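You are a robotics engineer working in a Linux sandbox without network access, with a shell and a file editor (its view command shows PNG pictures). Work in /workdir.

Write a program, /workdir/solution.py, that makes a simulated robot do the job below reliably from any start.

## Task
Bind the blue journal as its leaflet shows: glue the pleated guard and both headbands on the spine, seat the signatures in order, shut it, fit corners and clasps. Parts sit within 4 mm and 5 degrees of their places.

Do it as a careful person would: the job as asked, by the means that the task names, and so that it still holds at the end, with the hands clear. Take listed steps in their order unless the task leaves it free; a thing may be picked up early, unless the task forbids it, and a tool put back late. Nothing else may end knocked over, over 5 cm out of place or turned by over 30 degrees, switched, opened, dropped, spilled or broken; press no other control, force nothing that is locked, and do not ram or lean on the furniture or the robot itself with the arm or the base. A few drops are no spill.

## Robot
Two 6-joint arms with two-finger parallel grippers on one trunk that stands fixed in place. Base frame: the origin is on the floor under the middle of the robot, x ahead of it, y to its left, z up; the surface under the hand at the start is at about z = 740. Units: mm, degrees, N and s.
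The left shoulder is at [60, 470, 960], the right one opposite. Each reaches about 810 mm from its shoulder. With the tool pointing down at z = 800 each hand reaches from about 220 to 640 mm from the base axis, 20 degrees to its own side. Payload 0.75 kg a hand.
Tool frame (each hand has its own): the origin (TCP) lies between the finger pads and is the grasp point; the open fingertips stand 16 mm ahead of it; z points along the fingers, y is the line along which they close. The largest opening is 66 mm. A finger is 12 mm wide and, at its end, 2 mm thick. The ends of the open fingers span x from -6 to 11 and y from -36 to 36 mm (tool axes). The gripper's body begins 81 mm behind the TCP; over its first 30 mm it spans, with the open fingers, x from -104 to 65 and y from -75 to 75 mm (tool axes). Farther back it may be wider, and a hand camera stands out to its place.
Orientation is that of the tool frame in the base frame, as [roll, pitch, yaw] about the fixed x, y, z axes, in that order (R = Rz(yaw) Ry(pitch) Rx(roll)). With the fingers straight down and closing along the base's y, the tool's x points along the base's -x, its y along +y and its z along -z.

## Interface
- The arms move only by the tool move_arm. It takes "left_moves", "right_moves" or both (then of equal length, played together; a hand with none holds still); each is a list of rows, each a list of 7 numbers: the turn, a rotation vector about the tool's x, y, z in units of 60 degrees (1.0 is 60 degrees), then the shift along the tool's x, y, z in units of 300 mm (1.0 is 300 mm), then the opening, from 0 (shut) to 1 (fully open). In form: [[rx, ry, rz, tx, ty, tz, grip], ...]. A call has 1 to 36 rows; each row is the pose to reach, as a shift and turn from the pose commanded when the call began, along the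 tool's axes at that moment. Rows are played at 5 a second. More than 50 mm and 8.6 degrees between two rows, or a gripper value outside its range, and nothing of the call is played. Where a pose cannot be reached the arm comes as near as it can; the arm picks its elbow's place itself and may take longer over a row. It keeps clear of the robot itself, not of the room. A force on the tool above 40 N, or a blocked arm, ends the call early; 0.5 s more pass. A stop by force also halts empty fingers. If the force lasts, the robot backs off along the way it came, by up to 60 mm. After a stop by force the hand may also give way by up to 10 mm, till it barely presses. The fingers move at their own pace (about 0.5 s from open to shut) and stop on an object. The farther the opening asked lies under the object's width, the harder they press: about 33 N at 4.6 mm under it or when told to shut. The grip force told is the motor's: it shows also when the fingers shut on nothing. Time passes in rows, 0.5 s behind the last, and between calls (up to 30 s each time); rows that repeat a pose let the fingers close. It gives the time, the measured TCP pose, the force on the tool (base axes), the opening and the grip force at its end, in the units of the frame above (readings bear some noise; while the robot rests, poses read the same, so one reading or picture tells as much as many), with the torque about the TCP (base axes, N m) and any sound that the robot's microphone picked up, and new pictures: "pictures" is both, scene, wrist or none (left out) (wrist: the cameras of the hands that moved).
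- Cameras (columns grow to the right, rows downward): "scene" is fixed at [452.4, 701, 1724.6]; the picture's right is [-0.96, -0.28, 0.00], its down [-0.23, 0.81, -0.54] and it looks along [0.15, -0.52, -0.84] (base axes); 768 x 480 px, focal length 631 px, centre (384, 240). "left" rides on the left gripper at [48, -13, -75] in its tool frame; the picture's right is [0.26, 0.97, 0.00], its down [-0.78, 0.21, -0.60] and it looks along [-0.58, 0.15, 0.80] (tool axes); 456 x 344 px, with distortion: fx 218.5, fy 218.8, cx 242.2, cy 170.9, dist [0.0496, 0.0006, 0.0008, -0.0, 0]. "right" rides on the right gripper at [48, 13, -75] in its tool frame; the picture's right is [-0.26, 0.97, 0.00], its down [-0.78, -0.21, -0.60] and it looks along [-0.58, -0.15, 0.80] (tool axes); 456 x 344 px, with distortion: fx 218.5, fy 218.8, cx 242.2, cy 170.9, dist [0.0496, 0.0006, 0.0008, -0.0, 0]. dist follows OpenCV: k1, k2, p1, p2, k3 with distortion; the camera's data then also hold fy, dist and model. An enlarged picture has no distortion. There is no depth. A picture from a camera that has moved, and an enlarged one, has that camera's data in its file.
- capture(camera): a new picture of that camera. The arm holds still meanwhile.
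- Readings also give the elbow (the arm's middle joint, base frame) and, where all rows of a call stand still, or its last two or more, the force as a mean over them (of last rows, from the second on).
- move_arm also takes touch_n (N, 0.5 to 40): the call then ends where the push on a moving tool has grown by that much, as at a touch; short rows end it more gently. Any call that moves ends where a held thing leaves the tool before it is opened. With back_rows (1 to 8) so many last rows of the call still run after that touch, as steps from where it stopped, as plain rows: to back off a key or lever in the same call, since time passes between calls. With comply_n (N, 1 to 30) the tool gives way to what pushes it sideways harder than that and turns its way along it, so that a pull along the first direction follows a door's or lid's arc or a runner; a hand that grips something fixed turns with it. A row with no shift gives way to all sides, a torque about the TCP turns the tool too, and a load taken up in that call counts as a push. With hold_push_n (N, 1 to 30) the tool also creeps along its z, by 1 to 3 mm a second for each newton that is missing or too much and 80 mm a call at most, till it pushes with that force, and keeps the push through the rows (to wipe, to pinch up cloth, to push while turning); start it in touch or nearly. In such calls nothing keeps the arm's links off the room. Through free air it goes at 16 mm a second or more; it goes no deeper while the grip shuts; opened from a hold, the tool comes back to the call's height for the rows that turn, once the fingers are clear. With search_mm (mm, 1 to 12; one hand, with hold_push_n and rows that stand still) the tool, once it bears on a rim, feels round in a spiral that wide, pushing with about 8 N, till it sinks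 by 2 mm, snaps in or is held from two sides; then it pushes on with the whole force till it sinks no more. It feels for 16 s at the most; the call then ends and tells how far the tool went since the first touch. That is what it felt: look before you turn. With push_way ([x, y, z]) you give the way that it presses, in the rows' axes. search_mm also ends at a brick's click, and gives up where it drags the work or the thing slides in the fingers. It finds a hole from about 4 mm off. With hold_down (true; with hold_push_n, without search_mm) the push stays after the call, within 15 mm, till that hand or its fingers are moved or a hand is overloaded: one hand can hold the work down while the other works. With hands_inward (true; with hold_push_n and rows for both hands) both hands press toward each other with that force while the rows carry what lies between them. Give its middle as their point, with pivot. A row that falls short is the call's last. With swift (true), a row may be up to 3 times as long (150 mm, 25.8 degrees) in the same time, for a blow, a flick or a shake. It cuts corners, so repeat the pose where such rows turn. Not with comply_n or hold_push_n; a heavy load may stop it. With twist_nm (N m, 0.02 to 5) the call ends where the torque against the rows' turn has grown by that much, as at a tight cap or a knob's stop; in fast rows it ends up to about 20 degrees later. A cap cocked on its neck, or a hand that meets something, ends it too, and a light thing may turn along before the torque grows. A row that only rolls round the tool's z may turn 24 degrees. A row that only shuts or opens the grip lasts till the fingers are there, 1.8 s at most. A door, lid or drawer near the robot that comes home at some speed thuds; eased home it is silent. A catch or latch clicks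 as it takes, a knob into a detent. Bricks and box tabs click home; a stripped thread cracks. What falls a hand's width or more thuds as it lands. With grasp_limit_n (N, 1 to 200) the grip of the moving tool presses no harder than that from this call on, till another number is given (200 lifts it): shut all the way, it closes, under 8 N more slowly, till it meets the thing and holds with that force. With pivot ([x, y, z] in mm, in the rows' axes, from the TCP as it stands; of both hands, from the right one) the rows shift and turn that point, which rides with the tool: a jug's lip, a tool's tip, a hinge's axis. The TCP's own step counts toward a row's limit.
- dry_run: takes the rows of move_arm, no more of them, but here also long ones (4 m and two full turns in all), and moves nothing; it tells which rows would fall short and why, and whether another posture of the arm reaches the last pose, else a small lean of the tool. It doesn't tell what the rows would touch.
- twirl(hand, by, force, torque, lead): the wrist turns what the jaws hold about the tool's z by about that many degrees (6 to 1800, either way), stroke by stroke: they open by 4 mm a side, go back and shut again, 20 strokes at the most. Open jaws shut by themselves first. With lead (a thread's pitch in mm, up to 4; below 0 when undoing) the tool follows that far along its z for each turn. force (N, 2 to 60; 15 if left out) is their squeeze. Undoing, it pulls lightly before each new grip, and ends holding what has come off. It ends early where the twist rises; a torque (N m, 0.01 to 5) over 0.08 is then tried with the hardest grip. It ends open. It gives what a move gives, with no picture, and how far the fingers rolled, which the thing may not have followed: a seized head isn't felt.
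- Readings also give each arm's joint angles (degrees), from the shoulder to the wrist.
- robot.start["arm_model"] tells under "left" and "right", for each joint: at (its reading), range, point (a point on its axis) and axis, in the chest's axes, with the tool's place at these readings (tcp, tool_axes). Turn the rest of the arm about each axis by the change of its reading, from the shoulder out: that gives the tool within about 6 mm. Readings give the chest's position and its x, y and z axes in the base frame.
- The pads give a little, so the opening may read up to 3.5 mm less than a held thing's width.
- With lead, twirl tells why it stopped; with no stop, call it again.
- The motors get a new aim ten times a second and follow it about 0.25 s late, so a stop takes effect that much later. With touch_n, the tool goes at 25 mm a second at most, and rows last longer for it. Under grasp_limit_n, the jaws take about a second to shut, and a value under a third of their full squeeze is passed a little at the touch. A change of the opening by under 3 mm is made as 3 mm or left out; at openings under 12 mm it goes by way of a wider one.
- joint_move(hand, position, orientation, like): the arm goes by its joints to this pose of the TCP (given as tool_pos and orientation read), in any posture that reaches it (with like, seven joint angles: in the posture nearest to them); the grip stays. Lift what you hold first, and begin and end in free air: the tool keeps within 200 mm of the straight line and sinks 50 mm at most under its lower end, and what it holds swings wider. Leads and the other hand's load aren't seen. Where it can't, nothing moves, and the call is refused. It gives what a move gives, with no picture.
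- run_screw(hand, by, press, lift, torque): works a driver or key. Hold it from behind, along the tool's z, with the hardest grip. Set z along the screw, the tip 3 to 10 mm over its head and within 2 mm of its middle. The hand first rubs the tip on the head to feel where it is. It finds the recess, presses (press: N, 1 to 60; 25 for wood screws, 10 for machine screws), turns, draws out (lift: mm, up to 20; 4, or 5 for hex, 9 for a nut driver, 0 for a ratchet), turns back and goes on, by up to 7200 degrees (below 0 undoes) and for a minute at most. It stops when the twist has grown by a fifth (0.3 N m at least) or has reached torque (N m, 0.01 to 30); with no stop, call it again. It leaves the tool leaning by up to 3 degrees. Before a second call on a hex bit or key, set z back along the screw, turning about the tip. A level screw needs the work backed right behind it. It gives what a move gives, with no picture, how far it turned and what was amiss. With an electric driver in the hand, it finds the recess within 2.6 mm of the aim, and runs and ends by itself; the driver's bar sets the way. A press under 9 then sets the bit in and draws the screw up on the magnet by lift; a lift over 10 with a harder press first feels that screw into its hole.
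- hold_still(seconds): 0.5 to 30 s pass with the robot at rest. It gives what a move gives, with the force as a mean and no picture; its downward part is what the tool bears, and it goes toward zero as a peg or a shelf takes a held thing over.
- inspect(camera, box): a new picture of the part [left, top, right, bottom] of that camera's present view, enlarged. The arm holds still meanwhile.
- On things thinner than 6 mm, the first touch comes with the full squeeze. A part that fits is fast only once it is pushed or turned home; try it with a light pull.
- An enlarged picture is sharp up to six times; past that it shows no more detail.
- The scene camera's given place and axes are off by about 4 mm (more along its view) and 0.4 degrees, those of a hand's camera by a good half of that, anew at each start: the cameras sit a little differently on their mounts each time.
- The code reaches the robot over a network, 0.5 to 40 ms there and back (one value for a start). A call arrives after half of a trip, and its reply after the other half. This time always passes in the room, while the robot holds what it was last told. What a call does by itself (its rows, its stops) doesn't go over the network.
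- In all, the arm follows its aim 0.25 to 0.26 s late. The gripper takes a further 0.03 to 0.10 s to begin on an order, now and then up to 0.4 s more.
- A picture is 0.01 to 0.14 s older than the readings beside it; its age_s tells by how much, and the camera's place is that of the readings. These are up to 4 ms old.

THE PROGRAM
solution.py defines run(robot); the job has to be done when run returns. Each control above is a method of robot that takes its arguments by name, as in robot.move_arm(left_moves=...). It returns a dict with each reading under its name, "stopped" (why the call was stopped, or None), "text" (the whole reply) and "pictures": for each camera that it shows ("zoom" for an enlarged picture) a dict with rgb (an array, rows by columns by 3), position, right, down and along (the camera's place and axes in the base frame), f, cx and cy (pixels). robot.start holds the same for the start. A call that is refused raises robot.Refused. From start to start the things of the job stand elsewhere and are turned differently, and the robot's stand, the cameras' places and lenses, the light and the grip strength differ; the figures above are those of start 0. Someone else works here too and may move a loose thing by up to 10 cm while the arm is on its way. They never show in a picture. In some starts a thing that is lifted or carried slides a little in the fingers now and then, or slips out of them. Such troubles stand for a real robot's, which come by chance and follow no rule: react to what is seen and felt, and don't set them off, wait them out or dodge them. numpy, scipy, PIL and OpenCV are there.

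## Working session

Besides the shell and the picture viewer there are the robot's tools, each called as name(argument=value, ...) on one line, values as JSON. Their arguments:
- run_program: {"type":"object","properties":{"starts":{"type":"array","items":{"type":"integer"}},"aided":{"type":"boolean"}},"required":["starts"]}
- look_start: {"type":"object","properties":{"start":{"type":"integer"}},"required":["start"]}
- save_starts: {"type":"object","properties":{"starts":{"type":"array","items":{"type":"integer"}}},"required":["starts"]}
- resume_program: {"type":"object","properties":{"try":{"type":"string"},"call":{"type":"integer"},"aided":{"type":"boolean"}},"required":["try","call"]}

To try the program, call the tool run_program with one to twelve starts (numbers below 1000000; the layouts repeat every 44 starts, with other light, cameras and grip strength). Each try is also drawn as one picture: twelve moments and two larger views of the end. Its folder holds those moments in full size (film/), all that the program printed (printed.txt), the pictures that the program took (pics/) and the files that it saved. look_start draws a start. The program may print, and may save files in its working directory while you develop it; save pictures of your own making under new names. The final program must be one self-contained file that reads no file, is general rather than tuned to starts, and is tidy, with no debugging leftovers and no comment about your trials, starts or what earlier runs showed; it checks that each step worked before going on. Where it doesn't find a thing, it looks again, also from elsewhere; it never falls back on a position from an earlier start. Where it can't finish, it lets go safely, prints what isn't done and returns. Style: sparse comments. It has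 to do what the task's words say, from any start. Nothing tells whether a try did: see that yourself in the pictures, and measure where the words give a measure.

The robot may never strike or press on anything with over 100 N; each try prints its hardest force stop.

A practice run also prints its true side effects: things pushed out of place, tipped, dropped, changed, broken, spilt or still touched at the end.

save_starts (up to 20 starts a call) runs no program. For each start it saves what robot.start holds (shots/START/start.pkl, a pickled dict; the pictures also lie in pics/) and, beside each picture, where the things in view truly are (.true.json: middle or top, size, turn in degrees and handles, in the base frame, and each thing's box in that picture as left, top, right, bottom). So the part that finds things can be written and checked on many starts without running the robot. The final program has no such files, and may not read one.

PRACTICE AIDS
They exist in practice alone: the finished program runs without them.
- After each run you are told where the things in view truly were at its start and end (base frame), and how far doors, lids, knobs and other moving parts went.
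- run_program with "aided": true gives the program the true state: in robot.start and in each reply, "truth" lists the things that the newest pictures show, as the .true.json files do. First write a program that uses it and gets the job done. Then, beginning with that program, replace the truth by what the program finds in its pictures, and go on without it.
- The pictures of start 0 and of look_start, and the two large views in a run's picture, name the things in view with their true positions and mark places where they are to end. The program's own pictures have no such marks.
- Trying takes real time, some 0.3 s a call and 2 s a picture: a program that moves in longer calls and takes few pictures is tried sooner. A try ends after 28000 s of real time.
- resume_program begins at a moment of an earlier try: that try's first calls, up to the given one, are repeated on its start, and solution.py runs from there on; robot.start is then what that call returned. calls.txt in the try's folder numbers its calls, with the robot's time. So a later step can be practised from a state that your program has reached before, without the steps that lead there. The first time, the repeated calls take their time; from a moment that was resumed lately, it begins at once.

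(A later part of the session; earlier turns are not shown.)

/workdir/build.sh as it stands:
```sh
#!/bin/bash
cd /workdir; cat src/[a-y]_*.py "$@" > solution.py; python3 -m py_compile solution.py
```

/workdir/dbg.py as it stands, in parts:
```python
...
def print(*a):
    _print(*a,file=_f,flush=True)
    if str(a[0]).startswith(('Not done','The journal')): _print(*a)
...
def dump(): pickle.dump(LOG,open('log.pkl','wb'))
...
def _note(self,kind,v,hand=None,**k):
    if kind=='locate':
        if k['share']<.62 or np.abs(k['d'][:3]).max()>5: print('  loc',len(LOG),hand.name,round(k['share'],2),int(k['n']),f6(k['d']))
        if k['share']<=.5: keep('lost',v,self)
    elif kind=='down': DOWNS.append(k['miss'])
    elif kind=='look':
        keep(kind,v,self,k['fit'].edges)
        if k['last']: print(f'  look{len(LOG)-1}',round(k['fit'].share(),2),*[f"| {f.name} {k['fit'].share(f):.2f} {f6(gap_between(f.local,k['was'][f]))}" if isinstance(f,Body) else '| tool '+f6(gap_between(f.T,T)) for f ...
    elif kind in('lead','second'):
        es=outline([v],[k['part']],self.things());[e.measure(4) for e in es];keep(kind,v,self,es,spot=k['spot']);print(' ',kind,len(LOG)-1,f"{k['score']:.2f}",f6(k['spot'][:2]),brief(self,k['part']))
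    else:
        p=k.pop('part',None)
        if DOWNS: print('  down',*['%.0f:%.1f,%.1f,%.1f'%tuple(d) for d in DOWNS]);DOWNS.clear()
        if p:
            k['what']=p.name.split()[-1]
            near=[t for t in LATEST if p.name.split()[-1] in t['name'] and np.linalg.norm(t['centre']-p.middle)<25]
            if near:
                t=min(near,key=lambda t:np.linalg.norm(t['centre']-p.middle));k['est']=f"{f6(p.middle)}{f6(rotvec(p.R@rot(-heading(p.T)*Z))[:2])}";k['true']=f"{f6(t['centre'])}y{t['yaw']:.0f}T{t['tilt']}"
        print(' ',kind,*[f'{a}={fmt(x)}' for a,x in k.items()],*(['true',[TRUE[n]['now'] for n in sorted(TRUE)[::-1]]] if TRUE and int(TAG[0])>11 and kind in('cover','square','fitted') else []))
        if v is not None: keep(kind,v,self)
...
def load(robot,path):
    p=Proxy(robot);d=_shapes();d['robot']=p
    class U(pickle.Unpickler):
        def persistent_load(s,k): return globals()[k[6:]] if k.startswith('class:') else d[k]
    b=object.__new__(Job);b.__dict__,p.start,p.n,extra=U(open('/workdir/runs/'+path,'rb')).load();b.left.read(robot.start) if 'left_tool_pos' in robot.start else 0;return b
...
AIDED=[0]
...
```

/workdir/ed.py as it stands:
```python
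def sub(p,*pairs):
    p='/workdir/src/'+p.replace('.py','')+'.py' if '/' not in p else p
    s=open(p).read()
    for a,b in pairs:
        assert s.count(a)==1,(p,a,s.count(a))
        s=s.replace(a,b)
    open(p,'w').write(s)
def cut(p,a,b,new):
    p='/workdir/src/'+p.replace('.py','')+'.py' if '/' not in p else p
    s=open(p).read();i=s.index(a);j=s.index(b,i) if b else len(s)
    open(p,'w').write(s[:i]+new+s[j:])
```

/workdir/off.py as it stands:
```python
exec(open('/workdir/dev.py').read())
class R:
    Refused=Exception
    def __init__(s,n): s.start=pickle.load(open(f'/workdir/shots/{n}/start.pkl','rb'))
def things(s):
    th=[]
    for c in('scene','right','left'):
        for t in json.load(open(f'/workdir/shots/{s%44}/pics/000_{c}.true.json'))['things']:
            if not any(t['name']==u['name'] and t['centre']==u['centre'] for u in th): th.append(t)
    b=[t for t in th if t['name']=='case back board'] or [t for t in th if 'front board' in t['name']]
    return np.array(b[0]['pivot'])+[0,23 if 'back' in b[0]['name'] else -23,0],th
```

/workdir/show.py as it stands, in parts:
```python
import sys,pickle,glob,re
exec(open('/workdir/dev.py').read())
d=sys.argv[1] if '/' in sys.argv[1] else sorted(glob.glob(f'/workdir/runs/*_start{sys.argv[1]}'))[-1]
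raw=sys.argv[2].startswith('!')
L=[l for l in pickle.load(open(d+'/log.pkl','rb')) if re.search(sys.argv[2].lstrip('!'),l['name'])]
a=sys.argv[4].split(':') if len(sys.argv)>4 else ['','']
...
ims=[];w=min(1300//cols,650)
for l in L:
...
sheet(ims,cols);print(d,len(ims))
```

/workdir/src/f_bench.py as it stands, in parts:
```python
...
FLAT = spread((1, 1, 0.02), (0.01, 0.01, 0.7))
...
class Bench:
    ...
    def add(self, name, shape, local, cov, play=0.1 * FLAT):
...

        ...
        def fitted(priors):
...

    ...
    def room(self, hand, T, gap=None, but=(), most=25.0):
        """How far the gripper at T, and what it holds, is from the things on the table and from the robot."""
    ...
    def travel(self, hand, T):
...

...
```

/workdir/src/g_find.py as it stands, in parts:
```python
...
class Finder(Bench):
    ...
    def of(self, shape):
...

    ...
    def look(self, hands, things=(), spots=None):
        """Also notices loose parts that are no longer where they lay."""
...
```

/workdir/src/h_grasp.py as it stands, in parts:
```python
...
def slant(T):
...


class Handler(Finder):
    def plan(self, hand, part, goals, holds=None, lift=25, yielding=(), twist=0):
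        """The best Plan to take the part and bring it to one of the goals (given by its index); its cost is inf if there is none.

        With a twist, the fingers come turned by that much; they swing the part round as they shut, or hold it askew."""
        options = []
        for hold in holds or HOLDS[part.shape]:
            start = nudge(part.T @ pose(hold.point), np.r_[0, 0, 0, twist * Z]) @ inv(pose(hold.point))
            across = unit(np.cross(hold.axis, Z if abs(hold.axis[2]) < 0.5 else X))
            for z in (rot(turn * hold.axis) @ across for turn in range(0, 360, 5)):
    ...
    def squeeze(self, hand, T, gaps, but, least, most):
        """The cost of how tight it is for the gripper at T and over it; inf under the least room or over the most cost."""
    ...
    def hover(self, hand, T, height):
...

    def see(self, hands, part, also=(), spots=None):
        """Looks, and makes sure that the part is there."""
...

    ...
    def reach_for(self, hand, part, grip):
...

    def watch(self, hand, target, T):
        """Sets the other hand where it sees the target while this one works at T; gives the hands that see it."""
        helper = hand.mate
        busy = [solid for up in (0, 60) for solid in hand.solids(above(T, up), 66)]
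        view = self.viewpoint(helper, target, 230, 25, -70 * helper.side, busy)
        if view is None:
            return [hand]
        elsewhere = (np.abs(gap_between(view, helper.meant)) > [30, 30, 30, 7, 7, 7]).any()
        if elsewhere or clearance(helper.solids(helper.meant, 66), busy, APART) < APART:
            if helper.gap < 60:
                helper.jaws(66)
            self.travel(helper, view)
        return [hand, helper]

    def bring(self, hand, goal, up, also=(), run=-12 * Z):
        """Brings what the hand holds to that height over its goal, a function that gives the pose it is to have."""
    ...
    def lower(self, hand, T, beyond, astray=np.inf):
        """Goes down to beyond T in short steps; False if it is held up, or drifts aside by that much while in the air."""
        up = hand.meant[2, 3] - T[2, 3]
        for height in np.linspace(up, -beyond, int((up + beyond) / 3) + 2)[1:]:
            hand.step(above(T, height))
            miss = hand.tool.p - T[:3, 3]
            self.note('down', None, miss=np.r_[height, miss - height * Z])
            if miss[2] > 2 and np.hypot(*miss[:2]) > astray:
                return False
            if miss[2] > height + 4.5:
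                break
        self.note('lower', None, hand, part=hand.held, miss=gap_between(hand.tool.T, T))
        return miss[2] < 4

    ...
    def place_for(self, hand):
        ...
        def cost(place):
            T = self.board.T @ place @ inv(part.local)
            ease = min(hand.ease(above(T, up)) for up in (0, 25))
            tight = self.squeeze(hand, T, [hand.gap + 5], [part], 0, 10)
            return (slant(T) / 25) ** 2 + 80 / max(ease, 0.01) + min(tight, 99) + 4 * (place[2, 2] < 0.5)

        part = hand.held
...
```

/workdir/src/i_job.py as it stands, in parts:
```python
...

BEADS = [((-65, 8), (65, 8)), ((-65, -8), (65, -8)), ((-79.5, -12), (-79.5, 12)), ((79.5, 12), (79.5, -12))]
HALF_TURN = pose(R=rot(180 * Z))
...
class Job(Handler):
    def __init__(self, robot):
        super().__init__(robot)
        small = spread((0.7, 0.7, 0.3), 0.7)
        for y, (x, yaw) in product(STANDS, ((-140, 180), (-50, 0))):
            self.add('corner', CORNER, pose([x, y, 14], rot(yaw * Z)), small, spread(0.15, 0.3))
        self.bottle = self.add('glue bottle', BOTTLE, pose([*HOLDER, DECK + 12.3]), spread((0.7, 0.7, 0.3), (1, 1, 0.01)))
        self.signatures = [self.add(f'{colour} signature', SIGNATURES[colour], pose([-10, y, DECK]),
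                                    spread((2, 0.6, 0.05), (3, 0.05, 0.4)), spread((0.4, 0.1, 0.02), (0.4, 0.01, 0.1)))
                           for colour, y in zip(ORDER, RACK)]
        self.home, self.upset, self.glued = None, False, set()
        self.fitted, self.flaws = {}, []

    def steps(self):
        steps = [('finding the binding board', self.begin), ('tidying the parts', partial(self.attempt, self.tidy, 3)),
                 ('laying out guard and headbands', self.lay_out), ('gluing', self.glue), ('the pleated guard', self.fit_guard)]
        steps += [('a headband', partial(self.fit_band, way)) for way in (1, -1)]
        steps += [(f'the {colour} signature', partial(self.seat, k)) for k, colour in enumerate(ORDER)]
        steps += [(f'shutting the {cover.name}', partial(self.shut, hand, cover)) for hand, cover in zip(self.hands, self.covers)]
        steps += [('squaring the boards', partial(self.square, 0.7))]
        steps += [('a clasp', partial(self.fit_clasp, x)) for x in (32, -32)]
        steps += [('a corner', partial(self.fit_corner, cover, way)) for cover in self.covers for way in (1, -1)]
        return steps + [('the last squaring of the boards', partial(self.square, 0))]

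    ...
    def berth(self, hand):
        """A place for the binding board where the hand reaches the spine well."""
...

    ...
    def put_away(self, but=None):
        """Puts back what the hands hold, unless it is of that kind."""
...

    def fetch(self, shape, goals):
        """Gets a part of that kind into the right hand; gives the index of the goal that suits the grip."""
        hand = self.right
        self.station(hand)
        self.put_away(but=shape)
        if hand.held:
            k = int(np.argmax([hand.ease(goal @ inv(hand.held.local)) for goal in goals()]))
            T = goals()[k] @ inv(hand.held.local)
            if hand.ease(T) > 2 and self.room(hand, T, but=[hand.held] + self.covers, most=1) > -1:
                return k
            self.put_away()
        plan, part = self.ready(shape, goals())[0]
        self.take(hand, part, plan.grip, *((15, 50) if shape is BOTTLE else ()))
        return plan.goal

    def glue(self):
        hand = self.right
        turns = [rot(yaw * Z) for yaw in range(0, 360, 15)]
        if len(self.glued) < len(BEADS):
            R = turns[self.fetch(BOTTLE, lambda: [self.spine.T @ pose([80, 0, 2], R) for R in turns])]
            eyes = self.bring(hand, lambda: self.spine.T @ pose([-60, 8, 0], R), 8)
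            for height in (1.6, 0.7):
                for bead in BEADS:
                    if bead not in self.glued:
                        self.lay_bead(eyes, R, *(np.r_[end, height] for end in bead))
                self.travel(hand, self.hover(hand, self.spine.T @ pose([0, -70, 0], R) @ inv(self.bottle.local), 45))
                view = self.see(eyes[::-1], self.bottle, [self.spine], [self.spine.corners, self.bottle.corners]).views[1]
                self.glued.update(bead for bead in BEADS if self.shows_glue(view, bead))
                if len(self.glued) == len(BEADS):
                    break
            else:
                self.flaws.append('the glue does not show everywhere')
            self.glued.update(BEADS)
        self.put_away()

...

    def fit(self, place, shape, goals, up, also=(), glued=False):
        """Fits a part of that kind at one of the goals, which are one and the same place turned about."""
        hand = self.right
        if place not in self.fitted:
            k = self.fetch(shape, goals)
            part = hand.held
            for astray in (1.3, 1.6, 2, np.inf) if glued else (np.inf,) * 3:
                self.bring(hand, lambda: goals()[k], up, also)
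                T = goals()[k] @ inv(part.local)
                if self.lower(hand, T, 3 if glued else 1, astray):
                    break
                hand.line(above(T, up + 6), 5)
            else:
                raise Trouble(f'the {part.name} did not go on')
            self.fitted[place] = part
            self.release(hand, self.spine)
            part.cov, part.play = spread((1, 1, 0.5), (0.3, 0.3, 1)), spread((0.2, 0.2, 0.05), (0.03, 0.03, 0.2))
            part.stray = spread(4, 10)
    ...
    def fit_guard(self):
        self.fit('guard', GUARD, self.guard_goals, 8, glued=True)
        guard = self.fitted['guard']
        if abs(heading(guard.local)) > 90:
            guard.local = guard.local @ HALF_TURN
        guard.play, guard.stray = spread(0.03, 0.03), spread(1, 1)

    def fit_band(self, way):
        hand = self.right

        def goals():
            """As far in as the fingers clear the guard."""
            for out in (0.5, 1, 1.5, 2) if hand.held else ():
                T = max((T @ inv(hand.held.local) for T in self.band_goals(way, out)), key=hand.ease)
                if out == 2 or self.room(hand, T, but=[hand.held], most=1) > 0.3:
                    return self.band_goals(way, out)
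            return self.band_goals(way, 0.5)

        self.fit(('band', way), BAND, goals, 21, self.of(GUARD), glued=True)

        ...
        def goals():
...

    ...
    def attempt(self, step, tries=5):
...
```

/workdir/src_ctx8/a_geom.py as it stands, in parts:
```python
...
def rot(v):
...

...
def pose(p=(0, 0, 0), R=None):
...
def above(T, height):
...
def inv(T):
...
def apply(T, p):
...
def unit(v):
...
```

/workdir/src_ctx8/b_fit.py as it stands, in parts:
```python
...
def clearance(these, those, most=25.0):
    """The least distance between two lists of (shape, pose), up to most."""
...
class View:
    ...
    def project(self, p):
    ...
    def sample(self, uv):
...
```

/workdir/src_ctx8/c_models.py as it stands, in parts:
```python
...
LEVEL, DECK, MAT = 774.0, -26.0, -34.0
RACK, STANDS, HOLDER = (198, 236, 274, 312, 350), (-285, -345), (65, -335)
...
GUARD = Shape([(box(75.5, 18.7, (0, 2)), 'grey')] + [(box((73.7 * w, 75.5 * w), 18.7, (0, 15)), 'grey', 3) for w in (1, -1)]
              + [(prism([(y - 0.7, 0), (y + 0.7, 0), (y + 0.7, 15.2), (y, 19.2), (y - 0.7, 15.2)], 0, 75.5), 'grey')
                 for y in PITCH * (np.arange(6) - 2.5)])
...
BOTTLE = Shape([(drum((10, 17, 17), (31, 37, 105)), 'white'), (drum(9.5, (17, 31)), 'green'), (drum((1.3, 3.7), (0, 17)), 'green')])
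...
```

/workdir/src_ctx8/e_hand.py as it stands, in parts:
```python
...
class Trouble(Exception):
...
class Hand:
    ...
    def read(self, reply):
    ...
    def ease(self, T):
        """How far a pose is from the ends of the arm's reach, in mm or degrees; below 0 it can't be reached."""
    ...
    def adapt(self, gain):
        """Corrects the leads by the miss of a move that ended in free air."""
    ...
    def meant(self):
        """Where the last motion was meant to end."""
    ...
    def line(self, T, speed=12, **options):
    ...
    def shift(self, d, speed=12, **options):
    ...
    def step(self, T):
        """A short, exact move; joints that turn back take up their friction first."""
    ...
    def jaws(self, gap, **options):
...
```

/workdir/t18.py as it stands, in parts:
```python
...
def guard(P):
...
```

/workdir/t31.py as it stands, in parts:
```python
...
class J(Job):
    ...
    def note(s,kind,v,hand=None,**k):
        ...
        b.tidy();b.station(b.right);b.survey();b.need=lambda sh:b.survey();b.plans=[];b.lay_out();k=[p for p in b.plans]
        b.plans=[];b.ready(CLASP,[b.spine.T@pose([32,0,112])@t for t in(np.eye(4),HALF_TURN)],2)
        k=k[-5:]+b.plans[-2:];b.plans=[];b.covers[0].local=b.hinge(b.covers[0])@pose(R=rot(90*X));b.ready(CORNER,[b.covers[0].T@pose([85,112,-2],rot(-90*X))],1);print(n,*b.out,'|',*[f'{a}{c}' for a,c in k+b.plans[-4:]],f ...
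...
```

```bash
cd /workdir; python3 - <<'E'
import pickle,cv2,numpy as np
ims=[]
for d in ('041_start5','042_start5'):
    L=pickle.load(open(f'/workdir/runs/{d}/log.pkl','rb'))
    e=L[13];im=cv2.imdecode(e['pic']['jpg'],1)[...,::-1];ims.append(cv2.resize(im,None,fx=1.5,fy=1.5,interpolation=cv2.INTER_CUBIC));print(e['name'],im.shape)
cv2.imwrite('/workdir/v/m.png',np.hstack([i[:500] for i in ims]))
E
awk '$1>=185 && $1<=283 {printf "%s:%s%s ", $1,$2,substr($4,1,1)}' runs/039_start5/calls.txt
```

```text
13:4:look (347, 456, 3)
13:4:look (347, 456, 3)
185:305.3i 186:307.5m 187:308.7m 188:309.4j 189:309.5i 190:309.6i 191:309.7i 192:309.8i 193:312.2m 194:312.9j 195:313.7j 196:315.1m 197:316.6m 198:317.4j 199:318.1j 200:318.9j 201:319.7j 202:321.8m 203:324.0m 204:326.1m 205:328.3m 206:330.4m 207:332.6m 208:334.7m 209:335.9m 210:338.1m 211:339.4m 212:340.2j 213:340.9j 214:342.1m 215:342.8j 216:343.6j 217:344.3j 218:345.1j 219:347.2m 220:349.4m 221:351.6m 222:353.8m 223:355.9m 224:358.1m 225:360.4m 226:361.6m 227:362.9m 228:364.5m 229:365.3j 230:366.0j 231:367.4m 232:368.1j 233:368.9j 234:369.7j 235:370.4j 236:372.0m 237:373.5m 238:374.7m 239:377.1m 240:378.6m 241:379.4j 242:380.2j 243:381.5m 244:382.3j 245:383.1j 246:383.8j 247:384.6j 248:386.1m 249:387.7m 250:388.8m 251:390.8m 252:390.9i 253:391.1i 254:391.1i 255:391.1i 256:391.3i 257:391.3i 258:394.8m 259:396.5m 260:397.3j 261:398.1j 262:399.4m 263:400.2j 264:400.9j 265:401.7j 266:402.5j 267:404.0m 268:405.6m 269:406.7m 270:409.3m 271:409.4i 272:409.5i 273:409.6i 274:409.6i 275:409.8i 276:409.8i 277:415.8m 278:415.9i 279:416.0i 280:417.9m 281:418.6j 282:420.6m 283:422.2m 
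```

View /workdir/v/m.png

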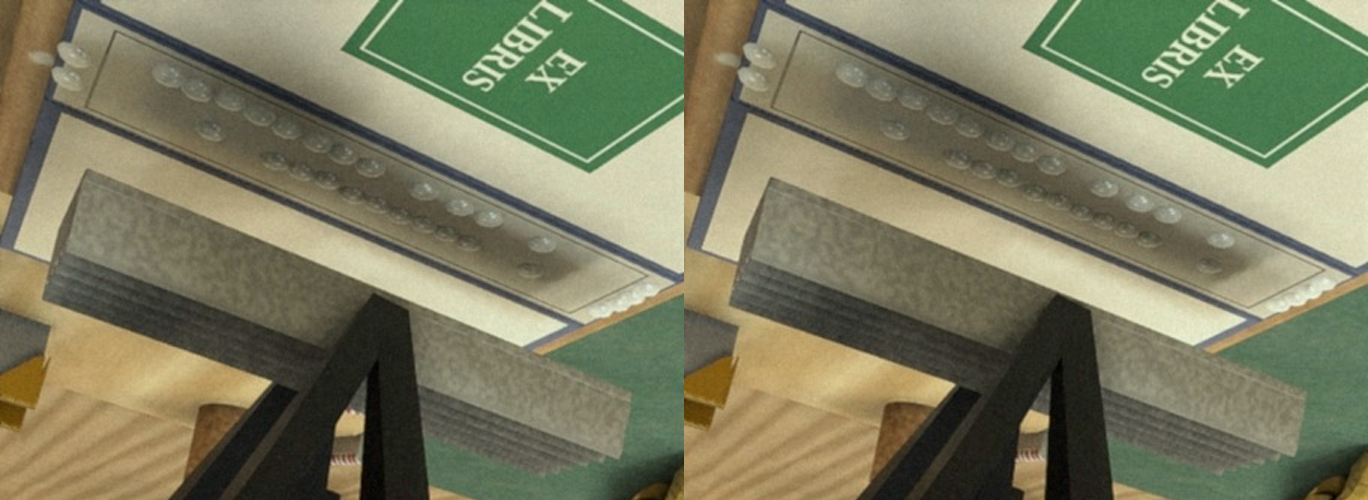

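```bash
cd /workdir && cat > x.py <<'E'
FIRST[0]=4;LAST[0]=6
def tug(b,key):
    h=b.right;part=b.fitted[key];plan=b.plan(h,part,[part.T]);b.reach_for(h,part,plan.grip);h.jaws(0,grasp_limit_n=200)
    def spy(tag): print('  SPY',key,tag,b.left.reply['clock'],h.reply['right_force'],*[f"{t['name'].split()[-1]} {t.get('pivot',t['centre'])} T{t.get('tilt',t.get('now'))};" for t in b.robot.r.capture(camera='left')['truth'] if 'guard' in t['name'] or 'journal' in t['name'] or 'band' in t['name']])
    T=h.meant;h.line(above(T,10),3);spy('lifted');h.line(T,3);h.jaws(50);h.line(above(T,40),6)
    b.look([h],[b.spine])
def run(robot):
    b=load(robot,'039_start5/ck_4_330.pkl');AIDED[0]=1
    try:
        for n,s in b.steps(): b.attempt(s);print('CLOCK',b.left.reply['clock'])
        b.left.read(b.robot.hold_still(seconds=30))
        for key in (('band',1),('band',-1),'guard'): tug(b,key)
    finally: dump()
E
./build.sh dbg.py x.py
```

```text
(no output)
```

resume_program(try="039_start5", call=330, aided=true)

```text
start 5: the program ran to its end; ended at 796 s after 247 calls; force stops 0; side effects: none; picture: runs/043_start5/film.png
truly, at the start (base frame, mm): pleated guard middle [294.0, 178.0, 757.0], turned -1.0 degrees; striped headband middle [445.0, -225.0, 756.0], turned 7.0 degrees; striped headband middle [571.0, -193.0, 756.0], turned 67.0 degrees; red tabbed signature middle [442.0, 389.0, 800.0], turned -90.0 degrees; yellow tabbed signature middle [442.0, 313.0, 800.0], turned -90.0 degrees; green tabbed signature middle [442.0, 465.0, 800.0], turned -90.0 degrees; blue tabbed signature middle [442.0, 351.0, 800.0], turned -90.0 degrees; purple tabbed signature middle [442.0, 427.0, 800.0], turned -90.0 degrees; brass corner middle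 [392.0, -170.0, 776.0], turned -90.0 degrees; brass corner middle [323.0, -170.0, 776.0], turned 90.0 degrees; brass corner middle [392.0, -230.0, 776.0], turned -90.0 degrees; brass corner middle [323.0, -230.0, 776.0], turned 90.0 degrees; brass clasp middle [357.0, -85.0, 760.0], turned -86.0 degrees; brass clasp middle [307.0, -85.0, 760.0], turned -95.0 degrees; case back board middle [452.0, 36.0, 772.0], turned to -0.0 degrees (shut 90.0, open 0.0); blue journal case middle [452.0, 115.0, 772.0], turned -90.0 degrees
truly, at the end (base frame, mm): pleated guard middle [364.0, 12.0, 784.0], turned -90.0 degrees; striped headband middle [446.0, 12.0, 782.0], turned 90.0 degrees; striped headband middle [282.0, 11.0, 782.0], turned -89.0 degrees; red tabbed signature middle [353.0, 287.0, 800.0], turned -90.0 degrees; yellow tabbed signature middle [354.0, 211.0, 800.0], turned -90.0 degrees; green tabbed signature middle [353.0, 363.0, 800.0], turned -90.0 degrees; blue tabbed signature middle [354.0, 249.0, 800.0], turned -90.0 degrees; purple tabbed signature middle [353.0, 322.0, 800.0], turned -90.0 degrees; brass corner middle [306.0, -272.0, 776.0], turned -90.0 degrees; brass corner middle [237.0, -272.0, 776.0], turned 90.0 degrees; brass corner middle [306.0, -332.0, 776.0], turned -90.0 degrees; brass corner middle [237.0, -332.0, 776.0], turned 90.0 degrees; brass clasp middle [271.0, -187.0, 760.0], turned -86.0 degrees; brass clasp middle [221.0, -188.0, 760.0], turned -95.0 degrees; blue journal case middle [363.0, 12.0, 772.0], turned -89.0 degrees; binding board middle [345.0, 13.0, 767.0], turned -90.0 degrees
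truly, parts that move: case back board turns from 90 (shut) to 0 (open) degrees: -0 at the start, -5.8 to 0.1 on the way, -4.3 at the end; case front board turns from 90 (shut) to 0 (open) degrees: -0 at the start, -4.8 to -0 on the way, -3.3 at the end
```

```bash
cd /workdir && cut -c1-300 runs/043_start5/log.txt | grep 'SPY\|CLOCK\|down\|fitted\|Trou'
```

```text
  down 5:-0.1,0.5,0.1 3:0.0,0.1,-0.2 -0:0.0,0.5,0.3 -3:-0.1,0.2,0.8
  fitted share=0.67 mm=0.66 degrees=1.87 what=guard est=[364.7 2.5 783.1][-1.8 -0.8] true=[365.0 14.0 784.0]y-90T1
CLOCK 554.7
  down 18:-0.7,-1.0,-2.0 15:-1.4,-2.2,-4.7
  down 18:0.0,0.1,1.0 16:-0.5,-0.7,-0.1 13:-0.3,-0.2,0.9 10:-0.6,-0.9,-0.8 8:-0.7,-0.6,-0.4 5:-0.3,0.1,0.8 2:-0.4,-0.1,0.8 -0:-0.4,-0.5,0.5 -3:-0.2,-0.5,2.2
  fitted share=0.72 mm=0.74 degrees=0.68 what=headband est=[448.5 1.6 781.3][-0.4 0.2] true=[447.0 13.0 782.0]y90T0
CLOCK 620.7
  down 18:0.1,0.5,0.6 16:-0.0,0.4,0.3 13:-0.1,0.1,0.8 10:-0.0,0.1,0.1 8:-0.0,0.1,0.3 5:-0.1,0.5,0.7 2:0.3,0.1,0.3 -0:0.3,0.2,1.0 -3:0.4,0.3,3.1
  fitted share=0.62 mm=0.76 degrees=1.19 what=headband est=[283.6 2.0 781.4][-0.4 1.2] true=[284.0 13.0 782.0]y-90T0
CLOCK 677.5
  SPY ('band', 1) lifted 735.5 [2.1, 3.7, -5.1] guard [364.0, 13.0, 789.0] T1; headband [447.0, 13.0, 787.0] T0; headband [283.0, 12.0, 787.0] T0; case [364.0, 12.0, 777.0] T0;
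  SPY ('band', -1) lifted 767.1 [-0.4, 0.1, -4.7] guard [364.0, 11.0, 792.0] T1; headband [446.0, 12.0, 789.0] T0; headband [283.0, 10.0, 789.0] T0; case [363.0, 11.0, 779.0] T0;
  SPY guard lifted 790.8 [0.2, 1.1, -4.6] guard [363.0, 11.0, 790.0] T1; headband [445.0, 12.0, 787.0] T0; headband [282.0, 10.0, 788.0] T0; case [363.0, 11.0, 778.0] T0;
```

```bash
cd /workdir && cat > e5.py <<'E'
from ed import *
sub('h_grasp',("""            if miss[2] > height + 4.5:
                break
""","""            if miss[2] > height + 4.5:
                break
            hand.adapt(0.5 * (1 < height > miss[2] - 1.5))
"""))
E
python3 e5.py; python3 - <<'E'
s=open('/workdir/x.py').read()
s=s.replace("for n,s in b.steps(): b.attempt(s);print('CLOCK',b.left.reply['clock'])","""for (n,s),t in zip(b.steps(),(690,880,1000)):
            while b.left.reply['clock']<t-1: b.left.read(b.robot.hold_still(seconds=min(30,t-b.left.reply['clock'])))
            b.attempt(s);print('CLOCK',b.left.reply['clock'])""")
open('/workdir/x.py','w').write(s)
E
./build.sh dbg.py x.py
```

```text
(no output)
```

resume_program(try="039_start5", call=330, aided=true)

```text
start 5: the program ran to its end; ended at 1186 s after 317 calls; force stops 0; side effects: none; picture: runs/044_start5/film.png
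truly, at the start (base frame, mm): pleated guard middle [294.0, 178.0, 757.0], turned -1.0 degrees; striped headband middle [445.0, -225.0, 756.0], turned 7.0 degrees; striped headband middle [571.0, -193.0, 756.0], turned 67.0 degrees; red tabbed signature middle [442.0, 389.0, 800.0], turned -90.0 degrees; yellow tabbed signature middle [442.0, 313.0, 800.0], turned -90.0 degrees; green tabbed signature middle [442.0, 465.0, 800.0], turned -90.0 degrees; blue tabbed signature middle [442.0, 351.0, 800.0], turned -90.0 degrees; purple tabbed signature middle [442.0, 427.0, 800.0], turned -90.0 degrees; brass corner middle [392.0, -170.0, 776.0], turned -90.0 degrees; brass corner middle [323.0, -170.0, 776.0], turned 90.0 degrees; brass corner middle [392.0, -230.0, 776.0], turned -90.0 degrees; brass corner middle [323.0, -230.0, 776.0], turned 90.0 degrees; brass clasp middle [357.0, -85.0, 760.0], turned -86.0 degrees; brass clasp middle [307.0, -85.0, 760.0], turned -95.0 degrees; case back board middle [452.0, 36.0, 772.0], turned to -0.0 degrees (shut 90.0, open 0.0); blue journal case middle [452.0, 115.0, 772.0], turned -90.0 degrees
truly, at the end (base frame, mm): pleated guard middle [365.0, 11.0, 783.0], turned -91.0 degrees; striped headband middle [449.0, 13.0, 782.0], turned 90.0 degrees; striped headband middle [283.0, 12.0, 782.0], turned -90.0 degrees; red tabbed signature middle [353.0, 287.0, 800.0], turned -90.0 degrees; yellow tabbed signature middle [354.0, 211.0, 800.0], turned -90.0 degrees; green tabbed signature middle [353.0, 363.0, 800.0], turned -90.0 degrees; blue tabbed signature middle [354.0, 249.0, 800.0], turned -90.0 degrees; purple tabbed signature middle [353.0, 322.0, 800.0], turned -90.0 degrees; brass corner middle [306.0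, -272.0, 776.0], turned -90.0 degrees; brass corner middle [237.0, -272.0, 776.0], turned 90.0 degrees; brass corner middle [306.0, -332.0, 776.0], turned -90.0 degrees; brass corner middle [237.0, -332.0, 776.0], turned 90.0 degrees; brass clasp middle [271.0, -187.0, 760.0], turned -86.0 degrees; brass clasp middle [221.0, -188.0, 760.0], turned -95.0 degrees; blue journal case middle [365.0, 13.0, 772.0], turned -90.0 degrees; binding board middle [345.0, 13.0, 767.0], turned -90.0 degrees
truly, parts that move: case back board turns from 90 (shut) to 0 (open) degrees: -0 at the start, -0 to 0.1 on the way, 0 at the end; case front board turns from 90 (shut) to 0 (open) degrees: -0 at the start, -0 to -0 on the way, -0 at the end
```

```bash
cd /workdir && cut -c1-300 runs/044_start5/log.txt | grep 'SPY\|CLOCK\|down\|fitted\|Trou'
```

```text
  down 5:-0.5,-0.6,-0.1 3:-0.5,-0.6,-0.1 -0:-0.6,-0.7,-0.4 -3:-0.1,-0.3,1.9
  fitted share=0.71 mm=0.56 degrees=0.67 what=guard est=[365.1 2.2 783.1][-0.3 -0.5] true=[365.0 13.0 783.0]y-90T0
CLOCK 757.8
  down 18:1.5,-0.8,0.8
  down 18:1.1,-0.1,0.9 15:0.5,-1.1,-0.4 12:-0.1,-1.6,-2.0
  down 18:-0.7,-1.0,-1.1 15:-1.4,-2.3,-4.3
  down 18:-0.0,0.1,0.5 16:-0.5,-0.5,-1.7 13:-0.8,-1.3,-2.7 10:0.6,-0.2,-1.3 8:0.6,-0.1,0.2 5:1.0,0.3,1.7 2:1.0,0.3,1.7 -0:1.1,0.1,1.5 -3:1.5,0.1,2.4
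  fitted share=0.62 mm=1.60 degrees=0.41 what=headband est=[449.7 1.5 781.2][-0.4 0.3] true=[449.0 14.0 782.0]y90T0
CLOCK 975.5
  down 18:0.7,-0.8,-0.9 16:0.9,-0.9,0.1 13:0.9,0.4,-0.2 10:0.5,0.5,0.7 8:0.0,-0.4,-0.3 5:-0.1,-0.8,0.1 2:-0.1,0.6,0.2 -0:0.1,0.4,0.3 -3:0.2,0.5,2.9
  fitted share=0.72 mm=0.85 degrees=0.66 what=headband est=[283.2 1.9 781.2][-0.3 0.6] true=[283.0 13.0 782.0]y-90T0
CLOCK 1057.6
  SPY ('band', 1) lifted 1121.3 [-0.4, 0.2, -3.6] guard [366.0, 13.0, 783.0] T0; headband [450.0, 13.0, 793.0] T0; headband [283.0, 13.0, 782.0] T0; case [365.0, 13.0, 772.0] T0;
  SPY ('band', -1) lifted 1154.7 [-0.3, 0.3, -4.2] guard [366.0, 13.0, 783.0] T0; headband [449.0, 13.0, 782.0] T0; headband [282.0, 13.0, 793.0] T0; case [365.0, 13.0, 772.0] T0;
  SPY guard lifted 1181.1 [3.1, 5.1, -4.0] guard [366.0, 14.0, 795.0] T0; headband [449.0, 13.0, 782.0] T0; headband [283.0, 12.0, 782.0] T0; case [365.0, 13.0, 772.0] T0;
```

```bash
cd /workdir; cat > e6.py <<'E'
from ed import *
cut('i_job',"BEADS = [","HALF_TURN","""# The lines of glue for each place on the spine, and how far the bottle leans outward there to clear the guard.
BEADS = {'guard': [((-65, 8), (65, 8), 0), ((-65, -8), (65, -8), 0)],
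         **{('band', way): [((81 * way, -13), (81 * way, 14), 25 * way)] for way in (1, -1)}}
OPEN_TIME = 250
""")
sub('i_job',
("self.home, self.upset, self.glued = None, False, set()","self.home, self.upset, self.glued = None, False, {}"),
("self.lay_out), ('gluing', self.glue), ('the pleated guard', self.fit_guard)]","self.lay_out), ('the pleated guard', self.fit_guard)]"),
("""        if hand.held:
            k = int(np.argmax([hand.ease(goal @ inv(hand.held.local)) for goal in goals()]))
            T = goals()[k] @ inv(hand.held.local)
            if hand.ease(T) > 2 and self.room(hand, T, but=[hand.held] + self.covers, most=1) > -1:
                return k
            self.put_away()
""","""        if hand.held:
            poses = [goal @ inv(hand.held.local) for goal in goals()]
            for k in np.argsort([strain(hand, T) for T in poses]):
                if strain(hand, poses[k]) < 40 and self.room(hand, poses[k], but=[hand.held] + self.covers, most=1) > -1:
                    return k
            self.put_away()
"""),
("""        if place not in self.fitted:
            k = self.fetch(shape, goals)
""","""        glued = place in BEADS
        if place not in self.fitted:
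            if glued and self.glue_age(place) > OPEN_TIME - 75:
                self.glue([other for other in BEADS if other not in self.fitted and (other == 'guard') == (place == 'guard')])
            k = self.fetch(shape, goals)
"""),
("""                T = goals()[k] @ inv(part.local)
                if self.lower(""","""                if glued and self.glue_age(place) > OPEN_TIME:
                    raise Trouble('the glue has stood too long')
                T = goals()[k] @ inv(part.local)
                self.note('age', None, age=self.glue_age(place) if glued else 0)
                if self.lower("""),
("def fit(self, place, shape, goals, up, also=(), glued=False):","def fit(self, place, shape, goals, up, also=()):"),
("self.guard_goals, 8, glued=True)","self.guard_goals, 8)"),("self.of(GUARD), glued=True)","self.of(GUARD))"))
cut('i_job',"    def glue(self):","    def fit(self",'''    def glue_age(self, place):
        return self.right.reply['clock'] - min(self.glued.get(bead, -np.inf) for bead in BEADS[place])

    def glue(self, places):
        for bead in (bead for place in places for bead in BEADS[place]):
            if self.right.reply['clock'] - self.glued.get(bead, -np.inf) > 70:
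                for height in (1.5, 0.7, 0):
                    self.lay_bead(bead, height)
                    laid = self.right.reply['clock']
                    if self.shows_glue(bead):
                        break
                else:
                    self.flaws.append('the glue does not show everywhere')
                self.glued[bead] = laid
        self.put_away()

    def lay_bead(self, bead, height):
        hand, (A, B) = self.right, (np.r_[end, height] for end in bead[:2])
        turns, run = [rot(bead[2] * Y) @ rot(yaw * Z) for yaw in range(0, 360, 15)], 5 * unit(B - A)
        R = turns[self.fetch(BOTTLE, lambda: [self.spine.T @ pose(B, R) for R in turns])]
        self.bring(hand, lambda: self.spine.T @ pose(A - run, R), 5, self.of(GUARD) * bool(bead[2]), 1.5 * run - 7 * Z)
        at = lambda p: self.spine.T @ pose(p, R) @ inv(self.bottle.local)
        for p in (A - run / 2 + 2.5 * Z, A):
            hand.step(at(p))
            hand.adapt(0.4)
        for p in np.linspace(A, B, int(np.linalg.norm(B - A) / 17) + 2)[1:]:
            hand.line(at(p), 3)
            self.note('down', None, miss=np.r_[p[0] + p[1], hand.tool.p - hand.meant[:3, 3]])
            hand.adapt(0.4)
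        hand.shift(25 * Z, 8)
        self.travel(hand, self.hover(hand, at(B - 45 * Y), 35))

    def shows_glue(self, bead):
        """Whether the picture ripples along the bead, as it doesn't on bare paper."""
        def ripples(A, B, pieces):
            lines = np.linspace(A, B, int(2 * np.linalg.norm(B - A))) + np.outer([-2, 0, 2], np.cross(Z, unit(B - A)))[:, None]
            blue = np.log(view.sample(view.project(apply(self.spine.T, lines))[0])[..., 2] + 14)
            return sorted(piece.mean(1).max() for piece in np.array_split(np.abs(blue - cv2.blur(blue, (15, 1))), pieces, 1))

        A, B = (np.r_[end, 1] for end in bead[:2])
        bare = np.array([(A + B) / 2 * [0.7, 0, 0] + [x, 37, 0] for x in (-20, 20)])
        eyes = self.watch(self.right, apply(self.spine.T, (A + B) / 2), self.right.meant, 70 + 1.3 * max(bead[2], 0))
        spots = [apply(self.spine.T, np.vstack([A, B, bare])), self.bottle.corners]
        view, pieces = self.see(eyes[::-1], self.bottle, [self.spine], spots).views[1], 2 if bead[2] else 5
        self.note('glue', view, bead=1000 * np.array(ripples(A, B, pieces)), bare=1000 * np.array(ripples(*bare, 3)))
        return ripples(A, B, pieces)[(pieces - 1) // 2] > 2 * ripples(*bare, 3)[1] + 0.003

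''')
sub('h_grasp',
("""class Handler(Finder):
""",'''def strain(hand, T):
    """The cost of how far the hand leans at T, and how near it is to the ends of its reach there or a little higher."""
    return (slant(T) / 25) ** 2 + 80 / max(min(hand.ease(above(T, up)) for up in (0, 25)), 0.01)


class Handler(Finder):
'''),
("""            ease = min(hand.ease(above(T, up)) for up in (0, 25))
            tight = self.squeeze(hand, T, [hand.gap + 5], [part], 0, 10)
            return (slant(T) / 25) ** 2 + 80 / max(ease, 0.01) + min(tight, 99) + 4 * (place[2, 2] < 0.5)
""","""            return strain(hand, T) + min(self.squeeze(hand, T, [hand.gap + 5], [part], 0, 10), 99) + 4 * (place[2, 2] < 0.5)
"""),
("def watch(self, hand, target, T):","def watch(self, hand, target, T, yaw=70):"),("25, -70 * helper.side, busy)","25, -yaw * helper.side, busy)"))
E
python3 e6.py && cat > t74.py <<'E'
exec(open('/workdir/off.py').read())
for n in (11,5,1,3,7):
    c,th=things(n);b=Job(R(n));b.board.T=b.table.T=pose(c);b.board.T=b.berth(b.right);h=b.right;print(n,b.board.p)
    g=b.add('guard',GUARD,np.eye(4),FLAT);home=b.bottle.local
    for order in (BEADS['guard'],BEADS['band',1]+BEADS['band',-1],BEADS['band',-1]):
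        grip=None;out=[]
        for A,B,tilt in order:
            turns=[rot(tilt*Y)@rot(yaw*Z) for yaw in range(0,360,15)];goals=[b.spine.T@pose([*B,1.5],R_) for R_ in turns]
            if grip is None:
                p=b.plan(h,b.bottle,goals);grip=p.grip;k=p.goal;out.append(f'pick cost {p.cost:.1f} slant {slant(b.bottle.T@grip.pose):.0f}')
            else: k=[k for k in np.argsort([strain(h,G@grip.pose) for G in goals]) if b.room(h,goals[k]@grip.pose,33,[b.bottle]+b.covers,1)>-1][0]
            for P in (A,B):
                G=b.spine.T@pose([*P,1.5],turns[k]);T=G@grip.pose
                out.append(f'k{k} strain {strain(h,T):.1f} sl {slant(T):.0f} room {b.room(h,T,33,[b.bottle]):.0f}/{clearance([(BOTTLE,G)],[(GUARD,g.T)]):.1f}')
        print('   ',*out,sep=' | ')
E
OMP_NUM_THREADS=1 python3 t74.py
```

```text
11 [437.   -55.91 774.  ]
    | pick cost 3.1 slant 20 | k22 strain 2.3 sl 20 room 25/-1.0 | k22 strain 2.4 sl 20 room 25/-1.0 | k22 strain 2.4 sl 20 room 25/-1.0 | k22 strain 2.2 sl 20 room 25/-1.0
    | pick cost 7.3 slant 45 | k19 strain 3.0 sl 26 room 25/3.7 | k19 strain 4.0 sl 26 room 25/3.6 | k4 strain 2.0 sl 22 room 25/3.3 | k4 strain 2.1 sl 22 room 25/3.7
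    | pick cost 1.6 slant 10 | k15 strain 1.6 sl 16 room 25/3.4 | k15 strain 1.5 sl 16 room 25/3.6
5 [365.  -0. 774.]
    | pick cost 2.9 slant 20 | k10 strain 2.1 sl 20 room 25/-1.0 | k10 strain 2.3 sl 20 room 25/-1.0 | k10 strain 2.2 sl 20 room 25/-1.0 | k10 strain 2.1 sl 20 room 25/-1.0
    | pick cost 6.3 slant 45 | k6 strain 2.7 sl 26 room 25/3.7 | k6 strain 3.1 sl 26 room 25/3.7 | k15 strain 2.0 sl 22 room 25/3.4 | k15 strain 2.2 sl 22 room 25/3.6
    | pick cost 1.8 slant 10 | k15 strain 1.5 sl 16 room 25/3.4 | k15 strain 1.6 sl 16 room 25/3.6
1 [387.  -0. 774.]
    | pick cost 3.4 slant 20 | k13 strain 4.6 sl 20 room 25/-1.0 | k13 strain 2.8 sl 20 room 25/-1.0 | k13 strain 4.0 sl 20 room 25/-1.0 | k13 strain 2.4 sl 20 room 25/-1.0
    | pick cost 7.2 slant 45 | k8 strain 3.4 sl 32 room 25/3.3 | k8 strain 4.0 sl 32 room 25/3.7 | k16 strain 2.1 sl 22 room 25/3.3 | k16 strain 2.3 sl 22 room 25/3.7
    | pick cost 1.8 slant 10 | k15 strain 1.5 sl 16 room 25/3.4 | k15 strain 1.7 sl 16 room 25/3.6
3 [437.   -55.91 774.  ]
    | pick cost 3.1 slant 20 | k22 strain 2.3 sl 20 room 25/-1.0 | k22 strain 2.4 sl 20 room 25/-1.0 | k22 strain 2.4 sl 20 room 25/-1.0 | k22 strain 2.2 sl 20 room 25/-1.0
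    | pick cost 7.3 slant 45 | k19 strain 3.0 sl 26 room 25/3.7 | k19 strain 4.0 sl 26 room 25/3.6 | k4 strain 2.0 sl 22 room 25/3.3 | k4 strain 2.1 sl 22 room 25/3.7
    | pick cost 1.6 slant 10 | k15 strain 1.6 sl 16 room 25/3.4 | k15 strain 1.5 sl 16 room 25/3.6
7 [387.  -0. 774.]
    | pick cost 3.4 slant 20 | k13 strain 4.6 sl 20 room 25/-1.0 | k13 strain 2.8 sl 20 room 25/-1.0 | k13 strain 4.0 sl 20 room 25/-1.0 | k13 strain 2.4 sl 20 room 25/-1.0
    | pick cost 7.2 slant 45 | k8 strain 3.4 sl 32 room 25/3.3 | k8 strain 4.0 sl 32 room 25/3.7 | k16 strain 2.1 sl 22 room 25/3.3 | k16 strain 2.3 sl 22 room 25/3.7
    | pick cost 1.8 slant 10 | k15 strain 1.5 sl 16 room 25/3.4 | k15 strain 1.7 sl 16 room 25/3.6
```

```bash
cd /workdir && python3 - <<'E'
s=open('/workdir/x.py').read()
i=s.index('def run(robot)')
s=s[:i].replace('FIRST[0]=4;LAST[0]=6','FIRST[0]=3;LAST[0]=5')+'''def run(robot):
    b=load(robot,'039_start5/ck_4_330.pkl');AIDED[0]=1;b.glued={};b.bottle.origin=pose([*HOLDER, DECK + 12.3])
    try:
        for _ in range(10): b.left.read(b.robot.hold_still(seconds=30))
        for n,s in b.steps(): b.attempt(s);print('CLOCK',b.left.reply['clock'])
        b.left.read(b.robot.hold_still(seconds=30))
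        for key in (('band',1),('band',-1),'guard'): tug(b,key)
    finally: dump()
'''
open('/workdir/x.py','w').write(s)
E
sed -i "s/int(TAG\[0\])>11/int(TAG[0])>10/" dbg.py; ./build.sh dbg.py x.py
```

```text
(no output)
```

resume_program(try="039_start5", call=330, aided=true)

```text
start 5: the program ran to its end; ended at 1460 s after 563 calls; force stops 0; side effects: none; picture: runs/045_start5/film.png
truly, at the start (base frame, mm): pleated guard middle [294.0, 178.0, 757.0], turned -1.0 degrees; striped headband middle [445.0, -225.0, 756.0], turned 7.0 degrees; striped headband middle [571.0, -193.0, 756.0], turned 67.0 degrees; red tabbed signature middle [442.0, 389.0, 800.0], turned -90.0 degrees; yellow tabbed signature middle [442.0, 313.0, 800.0], turned -90.0 degrees; green tabbed signature middle [442.0, 465.0, 800.0], turned -90.0 degrees; blue tabbed signature middle [442.0, 351.0, 800.0], turned -90.0 degrees; purple tabbed signature middle [442.0, 427.0, 800.0], turned -90.0 degrees; brass corner middle [392.0, -170.0, 776.0], turned -90.0 degrees; brass corner middle [323.0, -170.0, 776.0], turned 90.0 degrees; brass corner middle [392.0, -230.0, 776.0], turned -90.0 degrees; brass corner middle [323.0, -230.0, 776.0], turned 90.0 degrees; brass clasp middle [357.0, -85.0, 760.0], turned -86.0 degrees; brass clasp middle [307.0, -85.0, 760.0], turned -95.0 degrees; case back board middle [452.0, 36.0, 772.0], turned to -0.0 degrees (shut 90.0, open 0.0); blue journal case middle [452.0, 115.0, 772.0], turned -90.0 degrees
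truly, at the end (base frame, mm): pleated guard middle [364.0, 11.0, 784.0], turned -89.0 degrees; striped headband middle [447.0, 14.0, 782.0], turned 91.0 degrees; striped headband middle [283.0, 11.0, 782.0], turned -89.0 degrees; red tabbed signature middle [353.0, 287.0, 800.0], turned -90.0 degrees; yellow tabbed signature middle [354.0, 211.0, 800.0], turned -90.0 degrees; green tabbed signature middle [353.0, 363.0, 800.0], turned -90.0 degrees; blue tabbed signature middle [354.0, 249.0, 800.0], turned -90.0 degrees; purple tabbed signature middle [353.0, 322.0, 800.0], turned -90.0 degrees; brass corner middle [306.0, -272.0, 776.0], turned -90.0 degrees; brass corner middle [237.0, -272.0, 776.0], turned 90.0 degrees; brass corner middle [306.0, -332.0, 776.0], turned -90.0 degrees; brass corner middle [237.0, -332.0, 776.0], turned 90.0 degrees; brass clasp middle [271.0, -187.0, 760.0], turned -86.0 degrees; brass clasp middle [221.0, -188.0, 760.0], turned -95.0 degrees; blue journal case middle [364.0, 13.0, 772.0], turned -89.0 degrees; binding board middle [345.0, 13.0, 767.0], turned -90.0 degrees
truly, parts that move: case back board turns from 90 (shut) to 0 (open) degrees: -0 at the start, -7 to 0.4 on the way, -7 at the end; case front board turns from 90 (shut) to 0 (open) degrees: -0 at the start, -7.2 to 0.1 on the way, -6.7 at the end
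```

```bash
cd /workdir && cut -c1-250 runs/045_start5/log.txt | grep 'SPY\|CLOCK\|down\|fitted\|Trou\|glue b\(ead\)\?=\|age\|>>\|  at \|Error'; python3 show.py 5 '!glue' 2
```

```text
  down -41:0.4,0.4,-0.7 -24:-0.5,-0.7,-0.2 -8:0.3,0.5,-0.6 8:0.2,-0.6,-0.8 24:0.4,-0.6,-1.1 40:-1.3,-0.5,0.5 57:0.2,-0.4,-1.1 73:0.9,0.3,0.1
  glue bead=[43.6 47.7 52.6 58.0 61.8] bare=[6.0 6.3 6.8]
  down -57:-0.6,-0.4,-0.3 -40:0.4,-0.3,-0.3 -24:-0.6,0.6,0.1 -8:-0.5,-0.7,-0.4 8:0.3,-0.9,-0.6 24:-0.0,-0.5,-0.7 41:-1.2,-0.4,0.1 57:0.3,-0.4,-1.2
  glue bead=[39.0 44.2 44.8 45.5 52.5] bare=[4.8 6.1 6.4]
  down 37:-0.1,-0.7,0.0 34:-0.4,-0.1,-0.3 31:-0.2,0.3,-0.2 28:0.0,0.8,-0.1 25:0.3,0.5,0.2 22:-0.1,0.8,0.4 19:-0.0,0.8,0.4 16:0.0,0.8,-0.3 13:-1.2,0.6,-0.6 10:-0.5,0.7,0.3 7:-0.2,0.5,-0.2 4:-0.1,0.6,0.1 1:-0.9,-0.6,-1.2 -2:-0.5,-0.1,0.6
  age age=142.50
  down 5:0.7,0.3,1.1 3:-0.4,-1.9,-2.0 -0:-0.3,-1.8,0.7 -3:-0.1,-1.4,3.5
  fitted share=0.74 mm=1.95 degrees=0.58 what=guard est=[365.2 0.1 783.7][0.1 -0.6] true=[365.0 12.0 784.0]y-90T0
CLOCK 1023.4
  down 82:0.4,0.7,-0.3 95:-0.1,-0.3,-0.8
  glue bead=[19.6 23.5] bare=[6.0 6.5 7.4]
  down -80:0.0,0.1,-0.9 -67:0.5,0.0,-0.8
  glue bead=[61.8 99.0] bare=[6.2 7.0 7.7]
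  down 37:0.2,0.0,-0.1 34:0.2,-0.1,0.3 32:-0.0,0.2,0.7 29:0.1,0.1,-0.1 26:0.1,0.5,-0.3 23:-0.4,0.3,-0.0 20:-0.6,0.2,-0.5 18:-0.9,1.3,-0.5 15:-1.1,1.4,-0.2 12:-0.5,0.3,0.1 9:-1.7,0.1,-0.7 6:0.5,-0.9,-0.4 4:0.6,-0.7,0.2 1:1.0,-0.8,0.6 -2:1.1,-0.3,1.5
  age age=135.40
  down 18:0.2,-0.4,0.2 16:0.3,-0.9,-0.9 13:0.7,-1.6,-2.0
  age age=152.50
  down 18:-0.4,-1.7,-2.7
  age age=167.70
  down 18:0.4,-0.9,0.1 16:-0.3,-2.1,-2.6
  age age=181.00
  down 18:0.2,0.2,0.4 16:-0.0,-0.0,0.1 13:-0.0,-0.1,0.5 10:0.1,-0.4,-0.4 8:0.1,-1.5,-2.1 5:0.7,-2.0,-0.7 2:1.2,-0.7,-0.4 -0:1.2,-0.2,1.3 -3:1.1,-0.7,2.4
  fitted share=0.62 mm=1.64 degrees=0.73 what=headband est=[449.7 2.2 781.5][-0.5 0.3] true=[448.0 13.0 782.0]y90T0
CLOCK 1282.2
  age age=193.80
  down 18:0.2,0.3,-0.3 16:0.0,0.1,0.0 13:0.3,-0.4,0.4 10:0.3,-0.7,-1.6 8:0.4,-0.3,0.3 5:0.1,-0.7,-0.4 2:0.4,-0.5,0.1 -0:0.6,-0.4,0.8 -3:0.9,-0.1,3.5
  fitted share=0.67 mm=1.62 degrees=0.72 what=headband est=[284.4 1.6 780.9][-0.4 0.6] true=[284.0 13.0 782.0]y-90T0
CLOCK 1345.8
  SPY ('band', 1) lifted 1399.0 [-0.5, 0.3, -4.1] guard [363.0, 12.0, 790.0] T0; headband [447.0, 13.0, 787.0] T0; headband [282.0, 13.0, 787.0] T0; case [363.0, 13.0, 777.0] T0;
  SPY ('band', -1) lifted 1425.8 [1.2, 1.9, -4.2] guard [363.0, 12.0, 794.0] T0; headband [446.0, 14.0, 791.0] T0; headband [282.0, 12.0, 792.0] T0; case [363.0, 14.0, 782.0] T0;
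  >> CASE MOVED 885 move_arm [363.0, 35.0, 774.0] [364.0, 36.0, 783.0]
  SPY guard lifted 1454.8 [0.9, 1.8, -4.2] guard [364.0, 11.0, 793.0] T0; headband [447.0, 13.0, 791.0] T0; headband [283.0, 12.0, 791.0] T0; case [364.0, 13.0, 781.0] T0;
/workdir/runs/045_start5 4
```

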